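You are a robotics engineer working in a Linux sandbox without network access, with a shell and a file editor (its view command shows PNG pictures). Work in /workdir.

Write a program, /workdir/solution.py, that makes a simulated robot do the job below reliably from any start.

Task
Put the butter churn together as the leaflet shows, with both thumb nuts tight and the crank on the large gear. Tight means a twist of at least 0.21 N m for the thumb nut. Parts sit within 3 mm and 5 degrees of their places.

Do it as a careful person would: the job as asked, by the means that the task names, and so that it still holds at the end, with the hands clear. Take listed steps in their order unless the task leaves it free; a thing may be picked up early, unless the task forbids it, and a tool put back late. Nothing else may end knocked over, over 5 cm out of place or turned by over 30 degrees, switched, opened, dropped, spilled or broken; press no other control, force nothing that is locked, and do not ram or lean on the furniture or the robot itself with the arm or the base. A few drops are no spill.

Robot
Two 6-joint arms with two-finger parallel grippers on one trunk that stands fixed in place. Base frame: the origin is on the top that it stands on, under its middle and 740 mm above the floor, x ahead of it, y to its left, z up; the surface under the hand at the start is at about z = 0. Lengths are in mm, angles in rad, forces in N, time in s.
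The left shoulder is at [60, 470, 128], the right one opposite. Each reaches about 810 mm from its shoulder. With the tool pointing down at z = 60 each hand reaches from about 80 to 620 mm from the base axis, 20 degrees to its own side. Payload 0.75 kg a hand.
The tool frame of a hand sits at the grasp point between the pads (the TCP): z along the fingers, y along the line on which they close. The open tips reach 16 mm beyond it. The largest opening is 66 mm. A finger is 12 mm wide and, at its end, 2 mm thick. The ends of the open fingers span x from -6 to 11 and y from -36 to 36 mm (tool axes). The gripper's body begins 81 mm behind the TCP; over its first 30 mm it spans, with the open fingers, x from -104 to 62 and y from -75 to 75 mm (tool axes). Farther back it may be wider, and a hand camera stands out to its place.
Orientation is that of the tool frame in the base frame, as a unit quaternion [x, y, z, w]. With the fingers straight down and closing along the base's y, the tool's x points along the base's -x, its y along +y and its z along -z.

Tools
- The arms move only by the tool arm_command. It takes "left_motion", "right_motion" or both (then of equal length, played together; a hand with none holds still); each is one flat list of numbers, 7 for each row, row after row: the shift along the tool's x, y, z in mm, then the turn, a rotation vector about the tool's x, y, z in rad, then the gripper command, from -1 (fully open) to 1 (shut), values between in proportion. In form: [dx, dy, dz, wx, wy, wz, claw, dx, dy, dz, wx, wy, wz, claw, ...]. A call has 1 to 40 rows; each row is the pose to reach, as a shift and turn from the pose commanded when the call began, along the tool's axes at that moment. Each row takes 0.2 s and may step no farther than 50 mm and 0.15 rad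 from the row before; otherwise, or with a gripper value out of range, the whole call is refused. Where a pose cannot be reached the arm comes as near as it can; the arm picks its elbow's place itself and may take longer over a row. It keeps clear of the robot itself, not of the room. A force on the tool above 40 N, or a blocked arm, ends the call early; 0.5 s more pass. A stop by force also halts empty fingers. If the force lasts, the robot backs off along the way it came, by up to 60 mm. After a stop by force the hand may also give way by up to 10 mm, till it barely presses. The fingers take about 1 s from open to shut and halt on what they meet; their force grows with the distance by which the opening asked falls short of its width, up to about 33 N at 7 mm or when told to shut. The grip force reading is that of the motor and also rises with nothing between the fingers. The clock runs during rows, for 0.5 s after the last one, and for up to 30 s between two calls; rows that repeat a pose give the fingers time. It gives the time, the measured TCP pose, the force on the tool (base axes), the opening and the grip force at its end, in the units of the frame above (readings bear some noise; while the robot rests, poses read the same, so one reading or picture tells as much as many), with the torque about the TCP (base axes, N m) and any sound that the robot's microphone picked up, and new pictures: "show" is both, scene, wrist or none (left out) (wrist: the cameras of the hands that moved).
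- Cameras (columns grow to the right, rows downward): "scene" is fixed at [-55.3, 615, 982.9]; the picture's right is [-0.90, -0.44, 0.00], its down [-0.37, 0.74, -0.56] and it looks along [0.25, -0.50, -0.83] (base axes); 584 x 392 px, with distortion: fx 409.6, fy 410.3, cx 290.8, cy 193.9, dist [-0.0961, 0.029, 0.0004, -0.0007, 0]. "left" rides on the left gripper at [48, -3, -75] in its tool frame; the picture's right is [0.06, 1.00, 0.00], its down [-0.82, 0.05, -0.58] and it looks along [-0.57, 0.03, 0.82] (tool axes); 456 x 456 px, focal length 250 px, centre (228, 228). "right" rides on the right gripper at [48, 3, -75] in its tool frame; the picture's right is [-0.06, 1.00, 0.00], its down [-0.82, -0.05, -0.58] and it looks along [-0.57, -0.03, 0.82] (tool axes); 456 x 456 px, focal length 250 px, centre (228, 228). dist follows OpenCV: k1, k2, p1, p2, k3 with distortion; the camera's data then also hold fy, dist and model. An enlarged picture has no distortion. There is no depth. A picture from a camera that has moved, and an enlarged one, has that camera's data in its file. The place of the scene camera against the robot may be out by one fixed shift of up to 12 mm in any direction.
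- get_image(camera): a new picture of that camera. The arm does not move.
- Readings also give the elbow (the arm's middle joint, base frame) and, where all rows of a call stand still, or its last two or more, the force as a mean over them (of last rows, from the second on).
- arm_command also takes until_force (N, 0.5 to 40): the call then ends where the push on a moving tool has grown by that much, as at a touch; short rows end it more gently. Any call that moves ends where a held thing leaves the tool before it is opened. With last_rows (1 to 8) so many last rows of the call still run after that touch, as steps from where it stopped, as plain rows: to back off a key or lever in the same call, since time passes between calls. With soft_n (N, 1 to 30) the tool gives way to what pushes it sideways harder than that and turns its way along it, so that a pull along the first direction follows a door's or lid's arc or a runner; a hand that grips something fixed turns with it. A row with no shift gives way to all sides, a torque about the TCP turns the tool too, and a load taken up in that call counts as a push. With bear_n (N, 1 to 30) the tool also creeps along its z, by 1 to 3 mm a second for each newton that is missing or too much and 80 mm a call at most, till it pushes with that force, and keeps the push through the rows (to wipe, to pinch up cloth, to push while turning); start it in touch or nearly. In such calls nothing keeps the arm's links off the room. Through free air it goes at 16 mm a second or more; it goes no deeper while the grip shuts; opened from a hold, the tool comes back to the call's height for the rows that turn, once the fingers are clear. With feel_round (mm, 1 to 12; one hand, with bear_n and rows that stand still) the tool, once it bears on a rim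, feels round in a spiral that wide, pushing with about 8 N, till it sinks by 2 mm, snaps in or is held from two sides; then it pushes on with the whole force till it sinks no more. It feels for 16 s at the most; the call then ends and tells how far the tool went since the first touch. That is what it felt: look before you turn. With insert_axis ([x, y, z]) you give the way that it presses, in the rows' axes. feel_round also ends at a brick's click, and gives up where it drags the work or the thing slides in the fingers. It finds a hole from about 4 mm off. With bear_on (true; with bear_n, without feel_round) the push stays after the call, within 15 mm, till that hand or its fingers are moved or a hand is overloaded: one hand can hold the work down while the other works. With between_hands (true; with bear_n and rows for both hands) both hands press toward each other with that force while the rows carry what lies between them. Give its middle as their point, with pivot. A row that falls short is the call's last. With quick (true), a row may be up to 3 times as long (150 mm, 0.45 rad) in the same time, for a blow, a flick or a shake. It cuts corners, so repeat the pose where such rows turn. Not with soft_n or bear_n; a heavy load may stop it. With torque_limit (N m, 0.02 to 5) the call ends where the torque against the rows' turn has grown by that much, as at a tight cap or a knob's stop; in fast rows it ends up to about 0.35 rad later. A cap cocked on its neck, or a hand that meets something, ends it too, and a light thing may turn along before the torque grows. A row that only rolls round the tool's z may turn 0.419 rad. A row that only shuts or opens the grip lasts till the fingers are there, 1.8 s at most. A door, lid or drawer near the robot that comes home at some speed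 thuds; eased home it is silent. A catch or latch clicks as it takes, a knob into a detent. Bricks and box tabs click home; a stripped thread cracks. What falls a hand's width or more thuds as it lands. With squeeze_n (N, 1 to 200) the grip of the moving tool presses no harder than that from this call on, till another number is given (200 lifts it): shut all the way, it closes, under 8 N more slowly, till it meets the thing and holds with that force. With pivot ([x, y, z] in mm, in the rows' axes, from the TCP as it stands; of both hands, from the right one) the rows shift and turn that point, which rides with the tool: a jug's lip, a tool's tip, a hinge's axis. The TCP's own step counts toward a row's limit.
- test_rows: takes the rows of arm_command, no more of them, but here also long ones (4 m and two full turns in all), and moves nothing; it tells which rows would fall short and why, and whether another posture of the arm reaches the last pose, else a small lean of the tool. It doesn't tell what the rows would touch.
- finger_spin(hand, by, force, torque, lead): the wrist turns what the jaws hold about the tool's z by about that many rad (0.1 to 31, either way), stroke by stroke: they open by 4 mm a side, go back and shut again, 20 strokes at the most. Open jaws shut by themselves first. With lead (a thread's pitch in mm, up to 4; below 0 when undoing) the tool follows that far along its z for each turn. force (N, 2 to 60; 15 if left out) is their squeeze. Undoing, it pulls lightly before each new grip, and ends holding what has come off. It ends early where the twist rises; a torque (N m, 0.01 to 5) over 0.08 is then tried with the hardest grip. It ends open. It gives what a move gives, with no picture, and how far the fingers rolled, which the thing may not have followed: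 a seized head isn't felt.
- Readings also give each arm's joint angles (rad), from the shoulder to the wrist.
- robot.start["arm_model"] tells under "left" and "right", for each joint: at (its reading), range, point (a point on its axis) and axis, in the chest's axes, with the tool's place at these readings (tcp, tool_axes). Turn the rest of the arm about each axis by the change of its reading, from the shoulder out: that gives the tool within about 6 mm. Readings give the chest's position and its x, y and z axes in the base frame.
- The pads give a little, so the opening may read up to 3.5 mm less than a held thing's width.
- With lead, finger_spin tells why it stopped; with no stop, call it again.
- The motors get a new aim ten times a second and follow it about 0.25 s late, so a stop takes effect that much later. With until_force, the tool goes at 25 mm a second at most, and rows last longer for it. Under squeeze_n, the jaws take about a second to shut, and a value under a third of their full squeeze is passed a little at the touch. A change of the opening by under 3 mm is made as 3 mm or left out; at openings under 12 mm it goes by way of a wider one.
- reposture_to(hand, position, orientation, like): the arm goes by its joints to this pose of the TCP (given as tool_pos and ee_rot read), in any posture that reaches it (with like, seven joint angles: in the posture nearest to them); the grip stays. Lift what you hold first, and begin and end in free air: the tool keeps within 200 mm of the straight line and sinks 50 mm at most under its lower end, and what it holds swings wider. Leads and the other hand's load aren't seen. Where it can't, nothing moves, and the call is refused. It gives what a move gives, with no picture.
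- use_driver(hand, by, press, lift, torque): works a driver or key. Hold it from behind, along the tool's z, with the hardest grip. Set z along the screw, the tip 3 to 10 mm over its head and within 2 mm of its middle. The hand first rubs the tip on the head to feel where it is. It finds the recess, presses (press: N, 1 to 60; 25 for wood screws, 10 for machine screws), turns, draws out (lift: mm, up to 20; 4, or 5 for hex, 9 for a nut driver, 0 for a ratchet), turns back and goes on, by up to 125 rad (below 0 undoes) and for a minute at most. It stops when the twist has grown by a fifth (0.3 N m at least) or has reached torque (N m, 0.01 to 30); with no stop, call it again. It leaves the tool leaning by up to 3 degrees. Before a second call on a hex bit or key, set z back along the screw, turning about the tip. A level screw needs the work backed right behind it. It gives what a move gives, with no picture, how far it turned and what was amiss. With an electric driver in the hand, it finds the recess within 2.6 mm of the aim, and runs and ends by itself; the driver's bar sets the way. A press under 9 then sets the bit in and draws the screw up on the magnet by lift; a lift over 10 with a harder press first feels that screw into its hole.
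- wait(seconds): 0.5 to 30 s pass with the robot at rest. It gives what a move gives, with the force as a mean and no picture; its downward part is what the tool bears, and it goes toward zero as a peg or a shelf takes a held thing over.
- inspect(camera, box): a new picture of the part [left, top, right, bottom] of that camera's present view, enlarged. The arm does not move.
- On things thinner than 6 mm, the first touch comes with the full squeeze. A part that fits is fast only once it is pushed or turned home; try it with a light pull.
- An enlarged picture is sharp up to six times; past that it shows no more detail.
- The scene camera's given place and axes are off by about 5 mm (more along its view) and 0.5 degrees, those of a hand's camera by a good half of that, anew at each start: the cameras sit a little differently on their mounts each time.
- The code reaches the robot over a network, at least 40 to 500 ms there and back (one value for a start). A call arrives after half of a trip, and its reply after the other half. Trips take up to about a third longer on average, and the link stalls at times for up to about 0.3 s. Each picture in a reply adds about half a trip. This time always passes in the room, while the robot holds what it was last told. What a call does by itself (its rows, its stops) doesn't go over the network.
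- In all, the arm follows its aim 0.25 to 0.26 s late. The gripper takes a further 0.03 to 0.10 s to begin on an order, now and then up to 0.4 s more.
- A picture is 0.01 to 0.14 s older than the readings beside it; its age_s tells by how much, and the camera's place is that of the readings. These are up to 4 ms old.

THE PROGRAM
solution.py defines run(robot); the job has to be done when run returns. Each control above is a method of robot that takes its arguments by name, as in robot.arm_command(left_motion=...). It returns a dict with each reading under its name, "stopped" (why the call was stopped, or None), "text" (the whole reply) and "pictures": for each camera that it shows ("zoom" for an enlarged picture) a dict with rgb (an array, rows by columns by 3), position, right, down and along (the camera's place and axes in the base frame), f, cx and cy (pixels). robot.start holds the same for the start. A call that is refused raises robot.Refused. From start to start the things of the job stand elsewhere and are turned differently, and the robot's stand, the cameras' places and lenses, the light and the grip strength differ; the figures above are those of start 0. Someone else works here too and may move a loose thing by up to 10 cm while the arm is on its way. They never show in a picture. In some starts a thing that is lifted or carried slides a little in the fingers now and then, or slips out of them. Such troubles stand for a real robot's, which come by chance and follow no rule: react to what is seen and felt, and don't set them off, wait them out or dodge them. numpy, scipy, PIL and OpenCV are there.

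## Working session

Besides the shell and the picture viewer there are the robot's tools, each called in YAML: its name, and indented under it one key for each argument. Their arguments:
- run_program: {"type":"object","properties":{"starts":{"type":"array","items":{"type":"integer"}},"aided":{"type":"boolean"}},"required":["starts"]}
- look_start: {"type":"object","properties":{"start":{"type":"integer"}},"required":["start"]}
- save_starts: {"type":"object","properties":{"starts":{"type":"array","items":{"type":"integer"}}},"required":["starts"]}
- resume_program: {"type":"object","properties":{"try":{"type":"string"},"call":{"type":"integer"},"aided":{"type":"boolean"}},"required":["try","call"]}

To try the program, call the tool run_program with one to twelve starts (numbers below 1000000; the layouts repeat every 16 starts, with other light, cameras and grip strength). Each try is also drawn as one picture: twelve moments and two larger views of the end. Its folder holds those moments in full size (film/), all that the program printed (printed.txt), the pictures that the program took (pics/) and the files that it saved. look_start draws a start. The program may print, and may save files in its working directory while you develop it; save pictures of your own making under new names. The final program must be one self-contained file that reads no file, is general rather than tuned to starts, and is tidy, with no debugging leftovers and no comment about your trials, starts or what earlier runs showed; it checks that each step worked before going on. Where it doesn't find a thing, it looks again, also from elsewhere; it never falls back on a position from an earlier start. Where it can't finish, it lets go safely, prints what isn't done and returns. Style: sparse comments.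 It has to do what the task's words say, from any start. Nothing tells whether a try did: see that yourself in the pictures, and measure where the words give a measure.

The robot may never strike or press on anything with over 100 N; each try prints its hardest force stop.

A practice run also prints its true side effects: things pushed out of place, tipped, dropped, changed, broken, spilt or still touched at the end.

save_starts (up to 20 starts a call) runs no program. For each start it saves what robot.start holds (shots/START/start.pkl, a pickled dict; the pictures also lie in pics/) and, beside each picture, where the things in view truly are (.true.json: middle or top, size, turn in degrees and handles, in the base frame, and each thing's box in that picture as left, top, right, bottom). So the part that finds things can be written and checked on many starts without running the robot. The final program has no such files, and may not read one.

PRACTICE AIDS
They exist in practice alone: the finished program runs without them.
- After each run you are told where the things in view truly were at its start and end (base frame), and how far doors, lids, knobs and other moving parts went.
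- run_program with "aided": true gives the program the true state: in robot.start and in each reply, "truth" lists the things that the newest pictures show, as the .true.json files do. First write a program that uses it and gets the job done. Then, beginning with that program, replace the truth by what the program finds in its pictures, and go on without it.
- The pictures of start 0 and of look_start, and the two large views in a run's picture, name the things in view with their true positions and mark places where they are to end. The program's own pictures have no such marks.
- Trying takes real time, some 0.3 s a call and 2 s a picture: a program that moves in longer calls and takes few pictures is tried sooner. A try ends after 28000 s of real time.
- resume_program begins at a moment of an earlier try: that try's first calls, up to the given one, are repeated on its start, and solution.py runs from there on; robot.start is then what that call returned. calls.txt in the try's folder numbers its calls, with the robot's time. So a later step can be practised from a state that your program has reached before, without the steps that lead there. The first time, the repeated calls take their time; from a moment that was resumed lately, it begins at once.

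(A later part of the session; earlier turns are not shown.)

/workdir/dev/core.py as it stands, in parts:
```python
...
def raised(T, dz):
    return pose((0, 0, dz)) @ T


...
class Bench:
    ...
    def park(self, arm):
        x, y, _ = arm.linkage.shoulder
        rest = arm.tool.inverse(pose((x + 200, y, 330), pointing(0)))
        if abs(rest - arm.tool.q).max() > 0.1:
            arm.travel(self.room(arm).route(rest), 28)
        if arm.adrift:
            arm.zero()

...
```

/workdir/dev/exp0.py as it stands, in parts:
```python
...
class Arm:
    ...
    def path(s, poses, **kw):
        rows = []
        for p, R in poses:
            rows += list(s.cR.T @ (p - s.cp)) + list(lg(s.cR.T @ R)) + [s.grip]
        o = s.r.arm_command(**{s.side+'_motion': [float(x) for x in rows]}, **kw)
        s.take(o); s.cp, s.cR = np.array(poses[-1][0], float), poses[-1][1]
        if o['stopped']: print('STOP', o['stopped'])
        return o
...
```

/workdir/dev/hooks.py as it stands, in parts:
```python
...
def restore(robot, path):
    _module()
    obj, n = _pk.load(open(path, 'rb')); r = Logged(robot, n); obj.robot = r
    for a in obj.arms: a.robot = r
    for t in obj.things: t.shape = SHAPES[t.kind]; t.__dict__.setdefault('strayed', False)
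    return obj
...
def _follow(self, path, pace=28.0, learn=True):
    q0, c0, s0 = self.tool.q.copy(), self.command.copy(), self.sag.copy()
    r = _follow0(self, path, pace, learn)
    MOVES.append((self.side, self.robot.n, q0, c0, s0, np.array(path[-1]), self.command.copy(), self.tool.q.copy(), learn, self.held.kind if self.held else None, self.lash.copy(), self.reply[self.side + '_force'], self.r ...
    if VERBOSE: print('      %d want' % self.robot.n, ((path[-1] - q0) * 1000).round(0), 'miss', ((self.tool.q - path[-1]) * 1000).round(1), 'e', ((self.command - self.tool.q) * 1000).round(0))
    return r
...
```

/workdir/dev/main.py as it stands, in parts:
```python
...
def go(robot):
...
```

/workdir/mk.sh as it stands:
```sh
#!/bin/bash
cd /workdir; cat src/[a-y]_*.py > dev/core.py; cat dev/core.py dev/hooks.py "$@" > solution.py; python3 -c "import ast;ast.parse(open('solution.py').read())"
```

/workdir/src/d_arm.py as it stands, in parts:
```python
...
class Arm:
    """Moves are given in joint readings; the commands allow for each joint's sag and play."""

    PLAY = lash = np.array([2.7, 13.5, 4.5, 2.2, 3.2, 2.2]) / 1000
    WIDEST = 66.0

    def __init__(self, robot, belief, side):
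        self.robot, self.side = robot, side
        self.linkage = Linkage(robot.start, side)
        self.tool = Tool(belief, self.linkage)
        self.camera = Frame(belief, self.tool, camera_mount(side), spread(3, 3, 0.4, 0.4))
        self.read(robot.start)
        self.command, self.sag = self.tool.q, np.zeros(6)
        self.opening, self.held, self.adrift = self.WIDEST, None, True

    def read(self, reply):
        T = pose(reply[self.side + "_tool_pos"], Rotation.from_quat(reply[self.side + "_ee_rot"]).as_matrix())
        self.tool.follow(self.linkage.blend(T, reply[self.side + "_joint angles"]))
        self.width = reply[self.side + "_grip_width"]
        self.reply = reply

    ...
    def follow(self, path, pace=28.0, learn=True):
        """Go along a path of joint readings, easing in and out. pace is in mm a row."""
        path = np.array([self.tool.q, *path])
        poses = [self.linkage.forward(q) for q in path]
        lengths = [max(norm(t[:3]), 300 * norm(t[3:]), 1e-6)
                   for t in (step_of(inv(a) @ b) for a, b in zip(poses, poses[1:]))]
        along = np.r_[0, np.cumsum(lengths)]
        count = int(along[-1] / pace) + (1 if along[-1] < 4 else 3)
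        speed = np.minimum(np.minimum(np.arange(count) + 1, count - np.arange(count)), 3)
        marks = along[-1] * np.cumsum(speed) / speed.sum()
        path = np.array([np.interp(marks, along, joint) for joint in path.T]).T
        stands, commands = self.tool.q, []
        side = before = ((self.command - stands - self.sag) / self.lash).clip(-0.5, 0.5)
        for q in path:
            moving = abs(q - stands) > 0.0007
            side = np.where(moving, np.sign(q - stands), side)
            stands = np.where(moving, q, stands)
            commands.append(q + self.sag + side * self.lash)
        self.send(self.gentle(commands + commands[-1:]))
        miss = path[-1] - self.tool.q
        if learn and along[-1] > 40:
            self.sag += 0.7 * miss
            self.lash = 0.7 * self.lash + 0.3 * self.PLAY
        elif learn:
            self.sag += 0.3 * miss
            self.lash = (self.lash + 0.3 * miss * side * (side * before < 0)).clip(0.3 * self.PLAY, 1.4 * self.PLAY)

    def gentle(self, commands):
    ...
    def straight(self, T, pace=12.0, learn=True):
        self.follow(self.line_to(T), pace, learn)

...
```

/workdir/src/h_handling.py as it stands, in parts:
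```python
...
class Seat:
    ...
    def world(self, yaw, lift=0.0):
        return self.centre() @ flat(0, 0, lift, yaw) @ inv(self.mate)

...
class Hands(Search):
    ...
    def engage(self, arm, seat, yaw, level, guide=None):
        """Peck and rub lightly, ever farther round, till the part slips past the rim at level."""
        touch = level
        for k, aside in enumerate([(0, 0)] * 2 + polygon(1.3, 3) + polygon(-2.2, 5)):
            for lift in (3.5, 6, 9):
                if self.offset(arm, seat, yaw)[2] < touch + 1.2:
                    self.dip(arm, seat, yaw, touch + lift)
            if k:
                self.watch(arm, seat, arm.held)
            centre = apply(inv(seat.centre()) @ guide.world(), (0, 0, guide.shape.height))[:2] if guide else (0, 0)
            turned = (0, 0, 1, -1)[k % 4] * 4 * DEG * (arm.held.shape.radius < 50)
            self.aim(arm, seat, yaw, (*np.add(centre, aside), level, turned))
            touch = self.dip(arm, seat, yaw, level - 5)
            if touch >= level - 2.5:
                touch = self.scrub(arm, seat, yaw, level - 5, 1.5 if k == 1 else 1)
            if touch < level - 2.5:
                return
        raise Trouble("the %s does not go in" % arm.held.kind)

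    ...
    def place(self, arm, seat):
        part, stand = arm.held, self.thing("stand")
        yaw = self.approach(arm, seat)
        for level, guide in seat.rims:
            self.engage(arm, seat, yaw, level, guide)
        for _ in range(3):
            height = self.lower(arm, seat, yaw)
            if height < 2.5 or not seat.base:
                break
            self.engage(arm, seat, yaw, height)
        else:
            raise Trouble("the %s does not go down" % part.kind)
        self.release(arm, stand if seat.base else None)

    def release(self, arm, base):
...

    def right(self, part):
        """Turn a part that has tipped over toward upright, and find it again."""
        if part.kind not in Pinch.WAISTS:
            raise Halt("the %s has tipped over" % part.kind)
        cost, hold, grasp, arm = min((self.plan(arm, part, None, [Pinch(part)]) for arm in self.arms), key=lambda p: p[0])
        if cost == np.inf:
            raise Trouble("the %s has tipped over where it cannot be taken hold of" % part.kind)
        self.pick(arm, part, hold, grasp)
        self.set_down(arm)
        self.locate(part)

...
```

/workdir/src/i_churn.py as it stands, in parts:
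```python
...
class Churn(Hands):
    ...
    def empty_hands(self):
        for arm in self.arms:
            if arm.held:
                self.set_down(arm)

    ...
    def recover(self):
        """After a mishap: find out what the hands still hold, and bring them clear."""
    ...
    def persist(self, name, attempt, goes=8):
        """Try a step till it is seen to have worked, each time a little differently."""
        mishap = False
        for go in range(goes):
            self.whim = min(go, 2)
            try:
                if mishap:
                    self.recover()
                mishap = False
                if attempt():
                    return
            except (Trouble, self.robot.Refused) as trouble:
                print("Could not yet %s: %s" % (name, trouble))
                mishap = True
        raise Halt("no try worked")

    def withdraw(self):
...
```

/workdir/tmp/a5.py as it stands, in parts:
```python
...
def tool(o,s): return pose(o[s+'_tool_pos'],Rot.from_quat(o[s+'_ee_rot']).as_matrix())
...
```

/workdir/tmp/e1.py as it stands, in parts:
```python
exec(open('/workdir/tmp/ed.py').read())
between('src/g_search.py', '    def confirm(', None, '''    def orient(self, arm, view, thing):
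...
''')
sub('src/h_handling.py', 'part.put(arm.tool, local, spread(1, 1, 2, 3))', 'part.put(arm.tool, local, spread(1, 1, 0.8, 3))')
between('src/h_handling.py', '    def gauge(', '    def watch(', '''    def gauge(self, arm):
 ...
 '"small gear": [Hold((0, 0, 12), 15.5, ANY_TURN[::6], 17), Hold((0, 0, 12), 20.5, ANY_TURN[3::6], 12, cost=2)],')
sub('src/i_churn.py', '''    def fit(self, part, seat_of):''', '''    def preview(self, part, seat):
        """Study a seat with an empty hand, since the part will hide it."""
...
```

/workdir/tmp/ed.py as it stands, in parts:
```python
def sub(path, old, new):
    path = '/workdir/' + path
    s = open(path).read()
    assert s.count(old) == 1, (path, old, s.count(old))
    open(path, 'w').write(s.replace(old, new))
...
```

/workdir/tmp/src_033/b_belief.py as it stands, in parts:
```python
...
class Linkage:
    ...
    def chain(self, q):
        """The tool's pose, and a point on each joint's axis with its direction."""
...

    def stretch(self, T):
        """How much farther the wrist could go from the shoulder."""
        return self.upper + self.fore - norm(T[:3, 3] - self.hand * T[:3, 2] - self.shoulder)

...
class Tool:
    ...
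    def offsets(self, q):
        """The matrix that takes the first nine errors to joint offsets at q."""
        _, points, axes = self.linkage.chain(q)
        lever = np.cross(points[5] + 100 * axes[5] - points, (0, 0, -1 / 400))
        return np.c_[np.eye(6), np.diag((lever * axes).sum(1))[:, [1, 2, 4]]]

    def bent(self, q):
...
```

```bash
cd /workdir && python3 - <<'EOF'
exec(open('tmp/ed.py').read())
sub('src/d_arm.py', "    PLAY = lash = np.array([2.7, 13.5, 4.5, 2.2, 3.2, 2.2]) / 1000\n", "    PLAY, LOADED_PLAY = np.array([(2.7, 3.2, 4.5, 2.2, 3.2, 2.2), (0, 8.3, 0, 0, 0, 0)]) / 1000\n")
sub('src/d_arm.py', "        self.command, self.sag = self.tool.q, np.zeros(6)\n", "        self.command, self.sag, self.stiffness = self.tool.q, np.zeros(6), np.ones(6)\n")
sub('src/d_arm.py', "        side = before = ((self.command - stands - self.sag) / self.lash).clip(-0.5, 0.5)\n",
"""        play = self.stiffness * (self.PLAY + self.LOADED_PLAY * abs(self.linkage.levers(path[-1])))
        side = before = ((self.command - stands - self.sag) / play).clip(-0.5, 0.5)
""")
sub('src/d_arm.py', "side * self.lash)", "side * play)")
sub('src/d_arm.py', "            self.lash = 0.7 * self.lash + 0.3 * self.PLAY\n", "            self.stiffness += 0.3 * (1 - self.stiffness)\n")
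sub('src/d_arm.py', "            self.lash = (self.lash + 0.3 * miss * side * (side * before < 0)).clip(0.3 * self.PLAY, 1.4 * self.PLAY)\n",
"            self.stiffness = (self.stiffness * (1 + 0.25 * miss * side * (side * before < 0) / play)).clip(0.4, 1.5)\n")
sub('src/b_belief.py', '''    def stretch(self, T):''', '''    def levers(self, q):
        """How hard the hand's weight pulls on each joint: its lever, in units of 400 mm."""
        _, points, axes = self.chain(q)
        return (np.cross(points[5] + 100 * axes[5] - points, (0, 0, -1 / 400)) * axes).sum(1)

    def stretch(self, T):''')
sub('src/b_belief.py', '''        _, points, axes = self.linkage.chain(q)
        lever = np.cross(points[5] + 100 * axes[5] - points, (0, 0, -1 / 400))
        return np.c_[np.eye(6), np.diag((lever * axes).sum(1))[:, [1, 2, 4]]]
''', '''        return np.c_[np.eye(6), np.diag(self.linkage.levers(q))[:, [1, 2, 4]]]
''')
sub('src/h_handling.py', "        touch = level\n", "        touch, past = level, max(level - 2.5, 2.5)\n")
sub('src/h_handling.py', "            if touch >= level - 2.5:\n", "            if touch >= past:\n")
sub('src/h_handling.py', "            if touch < level - 2.5:\n", "            if touch < past:\n")
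sub('src/h_handling.py', "            if height < 2.5 or not seat.base:\n", "            if height < 3.2 or not seat.base:\n")
sub('src/h_handling.py', '''    def right(self, part):''', '''    def let_down(self, arm):
        """Lower the held part where it is till something bears it, and let go."""
        sunk = np.inf
        while sunk > 3:
            here = arm.tool.world()
            arm.straight(raised(here, -10), 3, False)
            sunk = here[2, 3] - arm.tool.world()[2, 3]
        self.release(arm, None)

    def right(self, part):''')
sub('src/i_churn.py', '''        self.recover()
        self.empty_hands()
        for arm in self.arms:
            self.park(arm)
        return True
''', '''        self.recover()
        if self.whim < 2:
            self.empty_hands()
        for arm in self.arms:
            if arm.held:
                self.let_down(arm)
            self.park(arm)
        return True
''')
sub('dev/hooks.py', "self.lash.copy()", "self.stiffness.copy()")
sub('dev/hooks.py', "    for a in obj.arms: a.robot = r\n", "    for a in obj.arms: a.robot = r; a.__dict__.setdefault('stiffness', np.ones(6))\n")
EOF
sed -i 's/stiffness/friction/g' src/d_arm.py dev/hooks.py; sed -n 60,100p src/d_arm.py; ./mk.sh dev/main.py
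```

```text
    def twist(self):
        """The torque that resists a roll, in N m."""
        return -self.tool.world()[:3, 2] @ self.reply[self.side + "_torque"]

    def follow(self, path, pace=28.0, learn=True):
        """Go along a path of joint readings, easing in and out. pace is in mm a row."""
        path = np.array([self.tool.q, *path])
        poses = [self.linkage.forward(q) for q in path]
        lengths = [max(norm(t[:3]), 300 * norm(t[3:]), 1e-6)
                   for t in (step_of(inv(a) @ b) for a, b in zip(poses, poses[1:]))]
        along = np.r_[0, np.cumsum(lengths)]
        count = int(along[-1] / pace) + (1 if along[-1] < 4 else 3)
        speed = np.minimum(np.minimum(np.arange(count) + 1, count - np.arange(count)), 3)
        marks = along[-1] * np.cumsum(speed) / speed.sum()
        path = np.array([np.interp(marks, along, joint) for joint in path.T]).T
        stands, commands = self.tool.q, []
        play = self.friction * (self.PLAY + self.LOADED_PLAY * abs(self.linkage.levers(path[-1])))
        side = before = ((self.command - stands - self.sag) / play).clip(-0.5, 0.5)
        for q in path:
            moving = abs(q - stands) > 0.0007
            side = np.where(moving, np.sign(q - stands), side)
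            stands = np.where(moving, q, stands)
            commands.append(q + self.sag + side * play)
        self.send(self.gentle(commands + commands[-1:]))
        miss = path[-1] - self.tool.q
        if learn and along[-1] > 40:
            self.sag += 0.7 * miss
            self.friction += 0.3 * (1 - self.friction)
        elif learn:
            self.sag += 0.3 * miss
            self.friction = (self.friction * (1 + 0.25 * miss * side * (side * before < 0) / play)).clip(0.4, 1.5)

    def gentle(self, commands):
        """Put in rows wherever one step would be too long."""
        rows = []
        for a, b in zip([self.command] + commands, commands):
            t = step_of(inv(self.linkage.forward(a)) @ self.linkage.forward(b))
            rows += list(np.linspace(a, b, 2 + int(max(norm(t[:3]) / 42, norm(t[3:]) / 0.125)))[1:])
        return rows
```

run_program:
  starts: [61,62,63,64,65,66,67,68,69,70]

```text
start 61: the program ran to its end; ended at 1135 s after 608 calls; force stops 0; side effects: none; picture: runs/040_start61/film.png
truly, at the start (base frame, mm): churn stand middle [296.0, -18.0, 82.0], turned -146.0 degrees; churn jar middle [247.0, 202.0, 64.0], turned 77.0 degrees; churn dasher middle [302.0, 349.0, 77.0], turned -57.0 degrees; churn lid middle [374.0, -319.0, 22.0], turned -88.0 degrees; small gear middle [282.0, -307.0, 14.0], turned -88.0 degrees; large gear middle [240.0, -248.0, 22.0], turned -88.0 degrees; churn crank middle [229.0, -374.0, 26.0], turned -88.0 degrees; thumb nut middle [400.0, 263.0, 12.0], turned 70.0 degrees; thumb nut middle [287.0, -406.0, 12.0], turned -143.0 degrees; teal prep tray middle [307.0, 266.0, 6.0], turned -89.0 degrees; grey prep tray middle [312.0, -321.0, 6.0], turned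 -88.0 degrees; churn leaflet middle [563.0, -44.0, 133.0], turned -93.0 degrees
truly, at the end (base frame, mm): churn stand middle [295.0, -18.0, 82.0], turned -146.0 degrees; churn jar middle [295.0, -19.0, 76.0], turned 105.0 degrees; churn dasher middle [295.0, -18.0, 95.0], turned -72.0 degrees; churn lid middle [295.0, -18.0, 148.0], turned -147.0 degrees; small gear middle [282.0, -307.0, 14.0], turned -88.0 degrees; large gear middle [240.0, -248.0, 22.0], turned -88.0 degrees; churn crank middle [229.0, -374.0, 26.0], turned -88.0 degrees; thumb nut middle [365.0, 28.0, 155.0], turned -76.0 degrees; thumb nut middle [224.0, -65.0, 155.0], turned -105.0 degrees; churn leaflet middle [563.0, -44.0, 133.0], turned -93.0 degrees; teal prep tray middle [310.0, 266.0, 6.0], turned -89.0 degrees; napkin middle [276.0, -634.0, 18.0], its own corners [[254.0, -635.0, 1.0], [209.0, -707.0, 1.0], [303.0, -636.0, 1.0], [311.0, -510.0, 3.0]], 23% lying open; grey prep tray middle [312.0, -321.0, 6.0], turned -88.0 degrees
FAILED ['the right arm was stopped: stopped in row 14 (right hand): t', 'the left arm was stopped: stopped in row 7 (left hand): the ', 'the left arm was stopped: stopped in row 6 (left hand): the ', 'the nut is not where it was'] Traceback (most recent call last):
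  File "solution.py", line 2127, in run
    go(robot)
    ~~^^^^^^^
  File "solution.py", line 2141, in go
    B.persist(name, step)
    ~~~~~~~~~^^^^^^^^^^^^
  File "solution.py", line 1970, in persist
    raise Halt("no try worked")
churn.Halt: no try worked

start 62: the program ran to its end; ended at 1094 s after 669 calls; force stops 0; side effects: none; picture: runs/040_start62/film.png
truly, at the start (base frame, mm): churn stand middle [340.0, 73.0, 82.0], turned -145.0 degrees; churn jar middle [384.0, 331.0, 64.0], turned -100.0 degrees; churn dasher middle [390.0, 458.0, 77.0], turned 178.0 degrees; churn lid middle [430.0, -240.0, 22.0], turned -90.0 degrees; small gear middle [338.0, -225.0, 14.0], turned -90.0 degrees; large gear middle [298.0, -165.0, 22.0], turned -90.0 degrees; churn crank middle [167.0, -242.0, 22.0], turned -48.0 degrees; thumb nut middle [290.0, 367.0, 12.0], turned -19.0 degrees; thumb nut middle [337.0, -288.0, 12.0], turned 9.0 degrees; grey prep tray middle [368.0, -240.0, 6.0], turned -90.0 degrees; churn leaflet middle [603.0, 141.0, 133.0], turned -90.0 degrees; teal prep tray middle [340.0, 394.0, 6.0], turned -100.0 degrees; napkin middle [326.0, -534.0, 18.0], its own corners [[304.0, -535.0, 1.0], [259.0, -607.0, 1.0], [353.0, -536.0, 1.0], [361.0, -410.0, 3.0]], 23% lying open
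truly, at the end (base frame, mm): churn stand middle [335.0, 79.0, 82.0], turned -144.0 degrees; churn jar middle [336.0, 79.0, 76.0], turned -133.0 degrees; churn dasher middle [336.0, 80.0, 95.0], turned 121.0 degrees; churn lid middle [336.0, 80.0, 148.0], turned -144.0 degrees; small gear middle [336.0, 80.0, 158.0], turned 31.0 degrees; large gear middle [360.0, 47.0, 166.0], turned -151.0 degrees; churn crank middle [337.0, 34.0, 191.0], turned -151.0 degrees; thumb nut middle [404.0, 129.0, 155.0], turned 1.0 degrees; thumb nut middle [266.0, 30.0, 155.0], turned 107.0 degrees; napkin middle [326.0, -534.0, 18.0], its own corners [[304.0, -535.0, 1.0], [259.0, -607.0, 1.0], [353.0, -536.0, 1.0], [361.0, -410.0, 3.0]], 23% lying open; teal prep tray middle [340.0, 395.0, 6.0], turned -100.0 degrees; grey prep tray middle [368.0, -240.0, 6.0], turned -90.0 degrees
DONE 669 calls, clock 1094.4 troubles []

start 63: the program ran to its end; ended at 1021 s after 621 calls; force stops 0; side effects: none; picture: runs/040_start63/film.png
truly, at the start (base frame, mm): churn stand middle [333.0, -42.0, 82.0], turned -3.0 degrees; churn jar middle [395.0, 276.0, 64.0], turned -100.0 degrees; churn dasher middle [289.0, 366.0, 77.0], turned -29.0 degrees; churn lid middle [430.0, -340.0, 22.0], turned -90.0 degrees; small gear middle [338.0, -325.0, 14.0], turned -90.0 degrees; large gear middle [298.0, -265.0, 22.0], turned -90.0 degrees; churn crank middle [166.0, -324.0, 22.0], turned -83.0 degrees; thumb nut middle [395.0, 382.0, 12.0], turned -170.0 degrees; thumb nut middle [343.0, -405.0, 12.0], turned 90.0 degrees; teal prep tray middle [351.0, 340.0, 6.0], turned -100.0 degrees; grey prep tray middle [368.0, -340.0, 6.0], turned -90.0 degrees
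truly, at the end (base frame, mm): churn stand middle [331.0, -58.0, 82.0], turned -12.0 degrees; churn jar middle [332.0, -59.0, 76.0], turned 176.0 degrees; churn dasher middle [331.0, -58.0, 95.0], turned -70.0 degrees; churn lid middle [331.0, -58.0, 148.0], turned 168.0 degrees; small gear middle [331.0, -58.0, 158.0], turned -70.0 degrees; large gear middle [323.0, -98.0, 166.0], turned -92.0 degrees; churn crank middle [324.0, -72.0, 191.0], turned 88.0 degrees; thumb nut middle [247.0, -41.0, 155.0], turned 149.0 degrees; thumb nut middle [414.0, -75.0, 155.0], turned 45.0 degrees; napkin middle [326.0, -634.0, 18.0], its own corners [[304.0, -635.0, 1.0], [258.0, -707.0, 1.0], [353.0, -636.0, 1.0], [361.0, -510.0, 3.0]], 23% lying open; grey prep tray middle [368.0, -340.0, 6.0], turned -90.0 degrees; teal prep tray middle [351.0, 340.0, 6.0], turned -100.0 degrees
DONE 621 calls, clock 1021.0 troubles []

start 64: the program ran to its end; ended at 1032 s after 592 calls; force stops 0; side effects: none; picture: runs/040_start64/film.png
truly, at the start (base frame, mm): churn stand middle [304.0, 27.0, 82.0], turned 6.0 degrees; churn jar middle [445.0, 377.0, 64.0], turned -89.0 degrees; churn dasher middle [311.0, 461.0, 77.0], turned 52.0 degrees; churn lid middle [441.0, -282.0, 22.0], turned 81.0 degrees; small gear middle [338.0, -225.0, 14.0], turned -90.0 degrees; large gear middle [298.0, -165.0, 22.0], turned -90.0 degrees; churn crank middle [153.0, -281.0, 22.0], turned -26.0 degrees; thumb nut middle [475.0, 462.0, 12.0], turned -84.0 degrees; thumb nut middle [279.0, -348.0, 12.0], turned -24.0 degrees; grey prep tray middle [368.0, -240.0, 6.0], turned -90.0 degrees; teal prep tray middle [389.0, 432.0, 6.0], turned -89.0 degrees; churn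 leaflet middle [613.0, 80.0, 133.0], turned -90.0 degrees; napkin middle [326.0, -534.0, 18.0], its own corners [[304.0, -535.0, 1.0], [258.0, -607.0, 1.0], [353.0, -536.0, 1.0], [361.0, -410.0, 3.0]], 23% lying open
truly, at the end (base frame, mm): churn stand middle [307.0, 44.0, 82.0], turned 12.0 degrees; churn jar middle [307.0, 43.0, 76.0], turned -124.0 degrees; churn dasher middle [307.0, 45.0, 95.0], turned 41.0 degrees; churn lid middle [307.0, 45.0, 148.0], turned 12.0 degrees; small gear middle [307.0, 44.0, 158.0], turned -138.0 degrees; large gear middle [299.0, 85.0, 166.0], turned -141.0 degrees; churn crank middle [278.0, 68.0, 191.0], turned -141.0 degrees; thumb nut middle [390.0, 62.0, 155.0], turned 129.0 degrees; thumb nut middle [223.0, 27.0, 155.0], turned 127.0 degrees; napkin middle [326.0, -534.0, 18.0], its own corners [[304.0, -535.0, 1.0], [258.0, -607.0, 1.0], [353.0, -536.0, 1.0], [361.0, -410.0, 3.0]], 23% lying open; teal prep tray middle [389.0, 432.0, 6.0], turned -89.0 degrees; grey prep tray middle [368.0, -240.0, 6.0], turned -90.0 degrees
DONE 592 calls, clock 1031.9 troubles []

start 65: the program ran to its end; ended at 1344 s after 770 calls; force stops 0; side effects: none; picture: runs/040_start65/film.png
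truly, at the start (base frame, mm): churn stand middle [262.0, 250.0, 82.0], turned 104.0 degrees; churn jar middle [347.0, 545.0, 64.0], turned 178.0 degrees; churn dasher middle [221.0, 639.0, 77.0], turned -75.0 degrees; churn lid middle [382.0, -124.0, 22.0], turned -91.0 degrees; small gear middle [290.0, -108.0, 14.0], turned -91.0 degrees; large gear middle [274.0, -30.0, 22.0], turned 89.0 degrees; churn crank middle [124.0, -154.0, 22.0], turned 165.0 degrees; thumb nut middle [247.0, 501.0, 12.0], turned -59.0 degrees; thumb nut middle [294.0, -188.0, 12.0], turned 89.0 degrees; napkin middle [276.0, -384.0, 18.0], its own corners [[254.0, -385.0, 1.0], [208.0, -457.0, 1.0], [303.0, -386.0, 1.0], [311.0, -260.0, 3.0]], 23% lying open; teal prep tray middle [290.0, 595.0, 6.0], turned -75.0 degrees; churn leaflet middle [563.0, 230.0, 133.0], turned -90.0 degrees; grey prep tray middle [320.0, -123.0, 6.0], turned -91.0 degrees
truly, at the end (base frame, mm): churn stand middle [258.0, 251.0, 82.0], turned 105.0 degrees; churn jar middle [259.0, 250.0, 76.0], turned 117.0 degrees; churn dasher middle [258.0, 251.0, 95.0], turned 164.0 degrees; churn lid middle [258.0, 251.0, 148.0], turned -75.0 degrees; small gear middle [258.0, 250.0, 158.0], turned -16.0 degrees; large gear middle [297.0, 261.0, 166.0], turned 119.0 degrees; churn crank middle [310.0, 238.0, 191.0], turned -61.0 degrees; thumb nut middle [237.0, 333.0, 155.0], turned -123.0 degrees; thumb nut middle [280.0, 168.0, 155.0], turned -125.0 degrees; napkin middle [276.0, -384.0, 18.0], its own corners [[254.0, -385.0, 1.0], [208.0, -457.0, 1.0], [303.0, -386.0, 1.0], [311.0, -260.0, 3.0]], 23% lying open; teal prep tray middle [290.0, 595.0, 6.0], turned -75.0 degrees
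DONE 770 calls, clock 1343.7 troubles ['the dasher is not where it was', 'the right arm was stopped: stopped in row 7 (right hand): th', 'the right arm was stopped: stopped in row 5 (right hand): th', 'the left arm has no clear way', 'the left arm has no clear way']

start 66: the program ran to its end; ended at 1052 s after 672 calls; force stops 0; side effects: none; picture: runs/040_start66/film.png
truly, at the start (base frame, mm): churn stand middle [319.0, 0.0, 82.0], turned 30.0 degrees; churn jar middle [382.0, 262.0, 64.0], turned -106.0 degrees; churn dasher middle [296.0, 412.0, 77.0], turned 55.0 degrees; churn lid middle [430.0, -290.0, 22.0], turned -90.0 degrees; small gear middle [338.0, -275.0, 14.0], turned -90.0 degrees; large gear middle [283.0, -201.0, 22.0], turned -26.0 degrees; churn crank middle [164.0, -254.0, 22.0], turned 84.0 degrees; thumb nut middle [470.0, 381.0, 12.0], turned 5.0 degrees; thumb nut middle [335.0, -397.0, 12.0], turned 103.0 degrees; grey prep tray middle [368.0, -290.0, 6.0], turned -90.0 degrees; churn leaflet middle [613.0, 30.0, 133.0], turned -90.0 degrees; napkin middle [326.0, -584.0, 18.0], its own corners [[304.0, -585.0, 1.0], [258.0, -657.0, 1.0], [353.0, -586.0, 1.0], [361.0, -460.0, 3.0]], 23% lying open; teal prep tray middle [344.0, 330.0, 6.0], turned -106.0 degrees
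truly, at the end (base frame, mm): churn stand middle [319.0, 11.0, 82.0], turned 38.0 degrees; churn jar middle [320.0, 12.0, 76.0], turned -139.0 degrees; churn dasher middle [319.0, 11.0, 95.0], turned 23.0 degrees; churn lid middle [319.0, 11.0, 148.0], turned -142.0 degrees; small gear middle [319.0, 12.0, 158.0], turned -157.0 degrees; large gear middle [344.0, -20.0, 166.0], turned -62.0 degrees; churn crank middle [357.0, -43.0, 191.0], turned -62.0 degrees; thumb nut middle [386.0, 64.0, 155.0], turned -54.0 degrees; thumb nut middle [252.0, -41.0, 155.0], turned -118.0 degrees; napkin middle [326.0, -584.0, 18.0], its own corners [[304.0, -585.0, 1.0], [258.0, -657.0, 1.0], [353.0, -586.0, 1.0], [361.0, -460.0, 3.0]], 23% lying open; teal prep tray middle [344.0, 330.0, 6.0], turned -106.0 degrees; grey prep tray middle [368.0, -290.0, 6.0], turned -90.0 degrees
DONE 672 calls, clock 1052.0 troubles ['the left arm was stopped: stopped in row 6 (left hand): the ', 'the right arm was stopped: stopped in row 8 (right hand): th']

start 67: the program ran to its end; ended at 1100 s after 640 calls; force stops 0; side effects: none; picture: runs/040_start67/film.png
truly, at the start (base frame, mm): churn stand middle [299.0, 57.0, 82.0], turned 95.0 degrees; churn jar middle [305.0, 278.0, 64.0], turned -149.0 degrees; churn dasher middle [237.0, 405.0, 77.0], turned -86.0 degrees; churn lid middle [380.0, -290.0, 22.0], turned -90.0 degrees; small gear middle [288.0, -300.0, 14.0], turned -13.0 degrees; large gear middle [248.0, -215.0, 22.0], turned -90.0 degrees; churn crank middle [134.0, -249.0, 22.0], turned 136.0 degrees; thumb nut middle [380.0, 411.0, 12.0], turned -132.0 degrees; thumb nut middle [293.0, -355.0, 12.0], turned 90.0 degrees; churn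 leaflet middle [559.0, 22.0, 133.0], turned -90.0 degrees; grey prep tray middle [318.0, -290.0, 6.0], turned -90.0 degrees; teal prep tray middle [296.0, 348.0, 6.0], turned -86.0 degrees; napkin middle [276.0, -584.0, 18.0], its own corners [[254.0, -585.0, 1.0], [208.0, -657.0, 1.0], [303.0, -586.0, 1.0], [311.0, -460.0, 3.0]], 23% lying open
truly, at the end (base frame, mm): churn stand middle [296.0, 59.0, 82.0], turned 95.0 degrees; churn jar middle [296.0, 58.0, 76.0], turned -147.0 degrees; churn dasher middle [296.0, 60.0, 95.0], turned -144.0 degrees; churn lid middle [296.0, 59.0, 148.0], turned -85.0 degrees; small gear middle [296.0, 60.0, 158.0], turned 39.0 degrees; large gear middle [337.0, 62.0, 166.0], turned -165.0 degrees; churn crank middle [311.0, 55.0, 191.0], turned -165.0 degrees; thumb nut middle [288.0, 144.0, 155.0], turned 151.0 degrees; thumb nut middle [304.0, -26.0, 155.0], turned 122.0 degrees; napkin middle [276.0, -584.0, 18.0], its own corners [[254.0, -585.0, 1.0], [208.0, -657.0, 1.0], [303.0, -586.0, 1.0], [311.0, -460.0, 3.0]], 23% lying open; teal prep tray middle [296.0, 348.0, 6.0], turned -86.0 degrees; grey prep tray middle [318.0, -290.0, 6.0], turned -90.0 degrees
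DONE 640 calls, clock 1100.3 troubles []

start 68: the program ran to its end; ended at 1099 s after 632 calls; force stops 0; side effects: none; picture: runs/040_start68/film.png
truly, at the start (base frame, mm): churn stand middle [348.0, -51.0, 82.0], turned 172.0 degrees; churn jar middle [389.0, 273.0, 64.0], turned -77.0 degrees; churn dasher middle [302.0, 406.0, 77.0], turned -164.0 degrees; churn lid middle [428.0, -329.0, 22.0], turned -92.0 degrees; small gear middle [336.0, -310.0, 14.0], turned -92.0 degrees; large gear middle [299.0, -249.0, 22.0], turned -92.0 degrees; churn crank middle [152.0, -343.0, 22.0], turned 56.0 degrees; thumb nut middle [404.0, 409.0, 12.0], turned 8.0 degrees; thumb nut middle [329.0, -371.0, 12.0], turned -169.0 degrees; grey prep tray middle [366.0, -327.0, 6.0], turned -92.0 degrees; churn leaflet middle [613.0, -20.0, 133.0], turned -90.0 degrees; teal prep tray middle [371.0, 342.0, 6.0], turned -85.0 degrees
truly, at the end (base frame, mm): churn stand middle [346.0, -70.0, 82.0], turned 163.0 degrees; churn jar middle [347.0, -70.0, 76.0], turned -176.0 degrees; churn dasher middle [346.0, -69.0, 95.0], turned 44.0 degrees; churn lid middle [346.0, -69.0, 148.0], turned 163.0 degrees; small gear middle [346.0, -69.0, 158.0], turned -46.0 degrees; large gear middle [335.0, -108.0, 166.0], turned -45.0 degrees; churn crank middle [316.0, -90.0, 191.0], turned 135.0 degrees; thumb nut middle [265.0, -46.0, 155.0], turned 24.0 degrees; thumb nut middle [428.0, -94.0, 155.0], turned -170.0 degrees; napkin middle [326.0, -634.0, 18.0], its own corners [[304.0, -635.0, 1.0], [258.0, -707.0, 1.0], [353.0, -636.0, 1.0], [361.0, -510.0, 3.0]], 23% lying open; teal prep tray middle [371.0, 342.0, 6.0], turned -85.0 degrees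; grey prep tray middle [366.0, -327.0, 6.0], turned -92.0 degrees
DONE 632 calls, clock 1098.4 troubles []

start 69: the program ran to its end; ended at 1248 s after 668 calls; force stops 0; side effects: none; picture: runs/040_start69/film.png
truly, at the start (base frame, mm): churn stand middle [311.0, -128.0, 82.0], turned -25.0 degrees; churn jar middle [449.0, 235.0, 64.0], turned -87.0 degrees; churn dasher middle [361.0, 368.0, 77.0], turned 127.0 degrees; churn lid middle [435.0, -381.0, 22.0], turned -91.0 degrees; small gear middle [343.0, -364.0, 14.0], turned -91.0 degrees; large gear middle [305.0, -304.0, 22.0], turned -91.0 degrees; churn crank middle [153.0, -357.0, 22.0], turned -81.0 degrees; thumb nut middle [359.0, 260.0, 12.0], turned 61.0 degrees; thumb nut middle [347.0, -444.0, 12.0], turned 89.0 degrees; grey prep tray middle [373.0, -380.0, 6.0], turned -91.0 degrees; churn leaflet middle [613.0, -70.0, 133.0], turned -90.0 degrees; napkin middle [326.0, -684.0, 18.0], its own corners [[304.0, -685.0, 1.0], [259.0, -757.0, 1.0], [353.0, -686.0, 1.0], [361.0, -560.0, 3.0]], 23% lying open; teal prep tray middle [392.0, 287.0, 6.0], turned -87.0 degrees
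truly, at the end (base frame, mm): churn stand middle [308.0, -134.0, 82.0], turned -24.0 degrees; churn jar middle [308.0, -134.0, 76.0], turned -43.0 degrees; churn dasher middle [309.0, -133.0, 95.0], turned 66.0 degrees; churn lid middle [308.0, -133.0, 148.0], turned 156.0 degrees; small gear middle [309.0, -133.0, 158.0], turned -24.0 degrees; large gear middle [292.0, -171.0, 166.0], turned -32.0 degrees; churn crank middle [305.0, -148.0, 191.0], turned 58.0 degrees; thumb nut middle [230.0, -100.0, 155.0], turned -73.0 degrees; thumb nut middle [386.0, -169.0, 155.0], turned 90.0 degrees; grey prep tray middle [373.0, -380.0, 6.0], turned -91.0 degrees; napkin middle [326.0, -684.0, 18.0], its own corners [[304.0, -685.0, 1.0], [259.0, -757.0, 1.0], [353.0, -686.0, 1.0], [361.0, -560.0, 3.0]], 23% lying open; teal prep tray middle [392.0, 287.0, 6.0], turned -87.0 degrees
DONE 668 calls, clock 1247.9 troubles ['the left arm was stopped: stopped in row 10 (left hand): the', 'the dasher is not where it was']

start 70: the program ran to its end; ended at 996 s after 599 calls; force stops 0; side effects: none; picture: runs/040_start70/film.png
truly, at the start (base frame, mm): churn stand middle [283.0, 36.0, 82.0], turned 136.0 degrees; churn jar middle [356.0, 330.0, 64.0], turned -96.0 degrees; churn dasher middle [236.0, 457.0, 77.0], turned -8.0 degrees; churn lid middle [380.0, -256.0, 22.0], turned -88.0 degrees; small gear middle [292.0, -260.0, 14.0], turned 13.0 degrees; large gear middle [261.0, -171.0, 22.0], turned -115.0 degrees; churn crank middle [235.0, -312.0, 26.0], turned -88.0 degrees; thumb nut middle [403.0, 439.0, 12.0], turned 169.0 degrees; thumb nut middle [282.0, -338.0, 12.0], turned -179.0 degrees; napkin middle [276.0, -584.0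, 18.0], its own corners [[254.0, -585.0, 1.0], [208.0, -657.0, 1.0], [303.0, -586.0, 1.0], [311.0, -460.0, 3.0]], 23% lying open; grey prep tray middle [318.0, -259.0, 6.0], turned -88.0 degrees; teal prep tray middle [307.0, 390.0, 6.0], turned -96.0 degrees
truly, at the end (base frame, mm): churn stand middle [284.0, 35.0, 82.0], turned 133.0 degrees; churn jar middle [283.0, 35.0, 76.0], turned -120.0 degrees; churn dasher middle [284.0, 35.0, 95.0], turned -76.0 degrees; churn lid middle [284.0, 35.0, 148.0], turned -47.0 degrees; small gear middle [284.0, 36.0, 158.0], turned 14.0 degrees; large gear middle [314.0, 63.0, 166.0], turned 179.0 degrees; churn crank middle [314.0, 89.0, 191.0], turned 89.0 degrees; thumb nut middle [225.0, 97.0, 155.0], turned 158.0 degrees; thumb nut middle [342.0, -27.0, 155.0], turned 144.0 degrees; napkin middle [276.0, -584.0, 18.0], its own corners [[254.0, -585.0, 1.0], [208.0, -657.0, 1.0], [303.0, -586.0, 1.0], [311.0, -460.0, 3.0]], 23% lying open; teal prep tray middle [307.0, 390.0, 6.0], turned -96.0 degrees; grey prep tray middle [318.0, -259.0, 6.0], turned -88.0 degrees
DONE 599 calls, clock 996.3 troubles []
```

```bash
cd /workdir; grep -n "STEP\|TROUBLE\|tighten\]\|sits\]\|CHECKP" runs/040_start61/log.txt | cut -c1-150 | tail -32
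```

```text
1:=== STEP find the parts 0
40:== CHECKPOINT survey call 43
41:=== STEP put the jar in the stand 43
81:  [sits] 81 jar True (-0.7 -1.5 0.0 | 0.2 0.4 yaw -15.0)
82:== CHECKPOINT jar call 81
83:=== STEP put the dasher in the jar 81
130:  [sits] 121 dasher True (1.1 -0.9 -1.1 | -0.1 -0.2 yaw -15.5)
131:== CHECKPOINT dasher call 121
132:=== STEP put the lid on 121
151:  ## TROUBLE the right arm was stopped: stopped in row 14 (right hand): the held thing left the tool; the commanded pose is now the measured one
200:  [sits] 208 lid True (0.6 0.3 -0.3 | 0.1 -0.2 yaw 179.7)
201:== CHECKPOINT lid call 208
202:=== STEP reach the first stud 208
203:== CHECKPOINT reach0 call 208
204:=== STEP put on the first thumb nut 208
244:  [sits] 244 nut True (-0.1 0.1 0.3 | -0.2 -0.4 yaw 30.5)
245:== CHECKPOINT nut0 call 244
246:=== STEP tighten the first thumb nut 244
307:  [tighten] 331 peak 0.36 w 25.4
308:== CHECKPOINT screw0 call 334
309:=== STEP reach the second stud 334
310:== CHECKPOINT reach1 call 334
311:=== STEP put on the second thumb nut 334
328:  ## TROUBLE the left arm was stopped: stopped in row 7 (left hand): the held thing left the tool; the commanded pose is now the measured one
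352:  ## TROUBLE the left arm was stopped: stopped in row 6 (left hand): the held thing left the tool; the commanded pose is now the measured one
368:  ## TROUBLE the nut is not where it was
420:  [sits] 446 nut False (-0.3 0.9 -9.9 | -0.1 -0.4 yaw -14.6)
472:  [sits] 487 nut False (1.0 1.0 -9.9 | -0.2 -0.1 yaw -13.1)
526:  [sits] 525 nut False (-1.2 -0.6 -10.0 | 0.1 -0.2 yaw -15.4)
580:  [sits] 567 nut False (0.2 1.0 -9.0 | -0.3 -0.9 yaw 70.4)
630:  [sits] 608 nut False (0.9 2.0 -7.9 | -0.4 -0.3 yaw 40.6)
```

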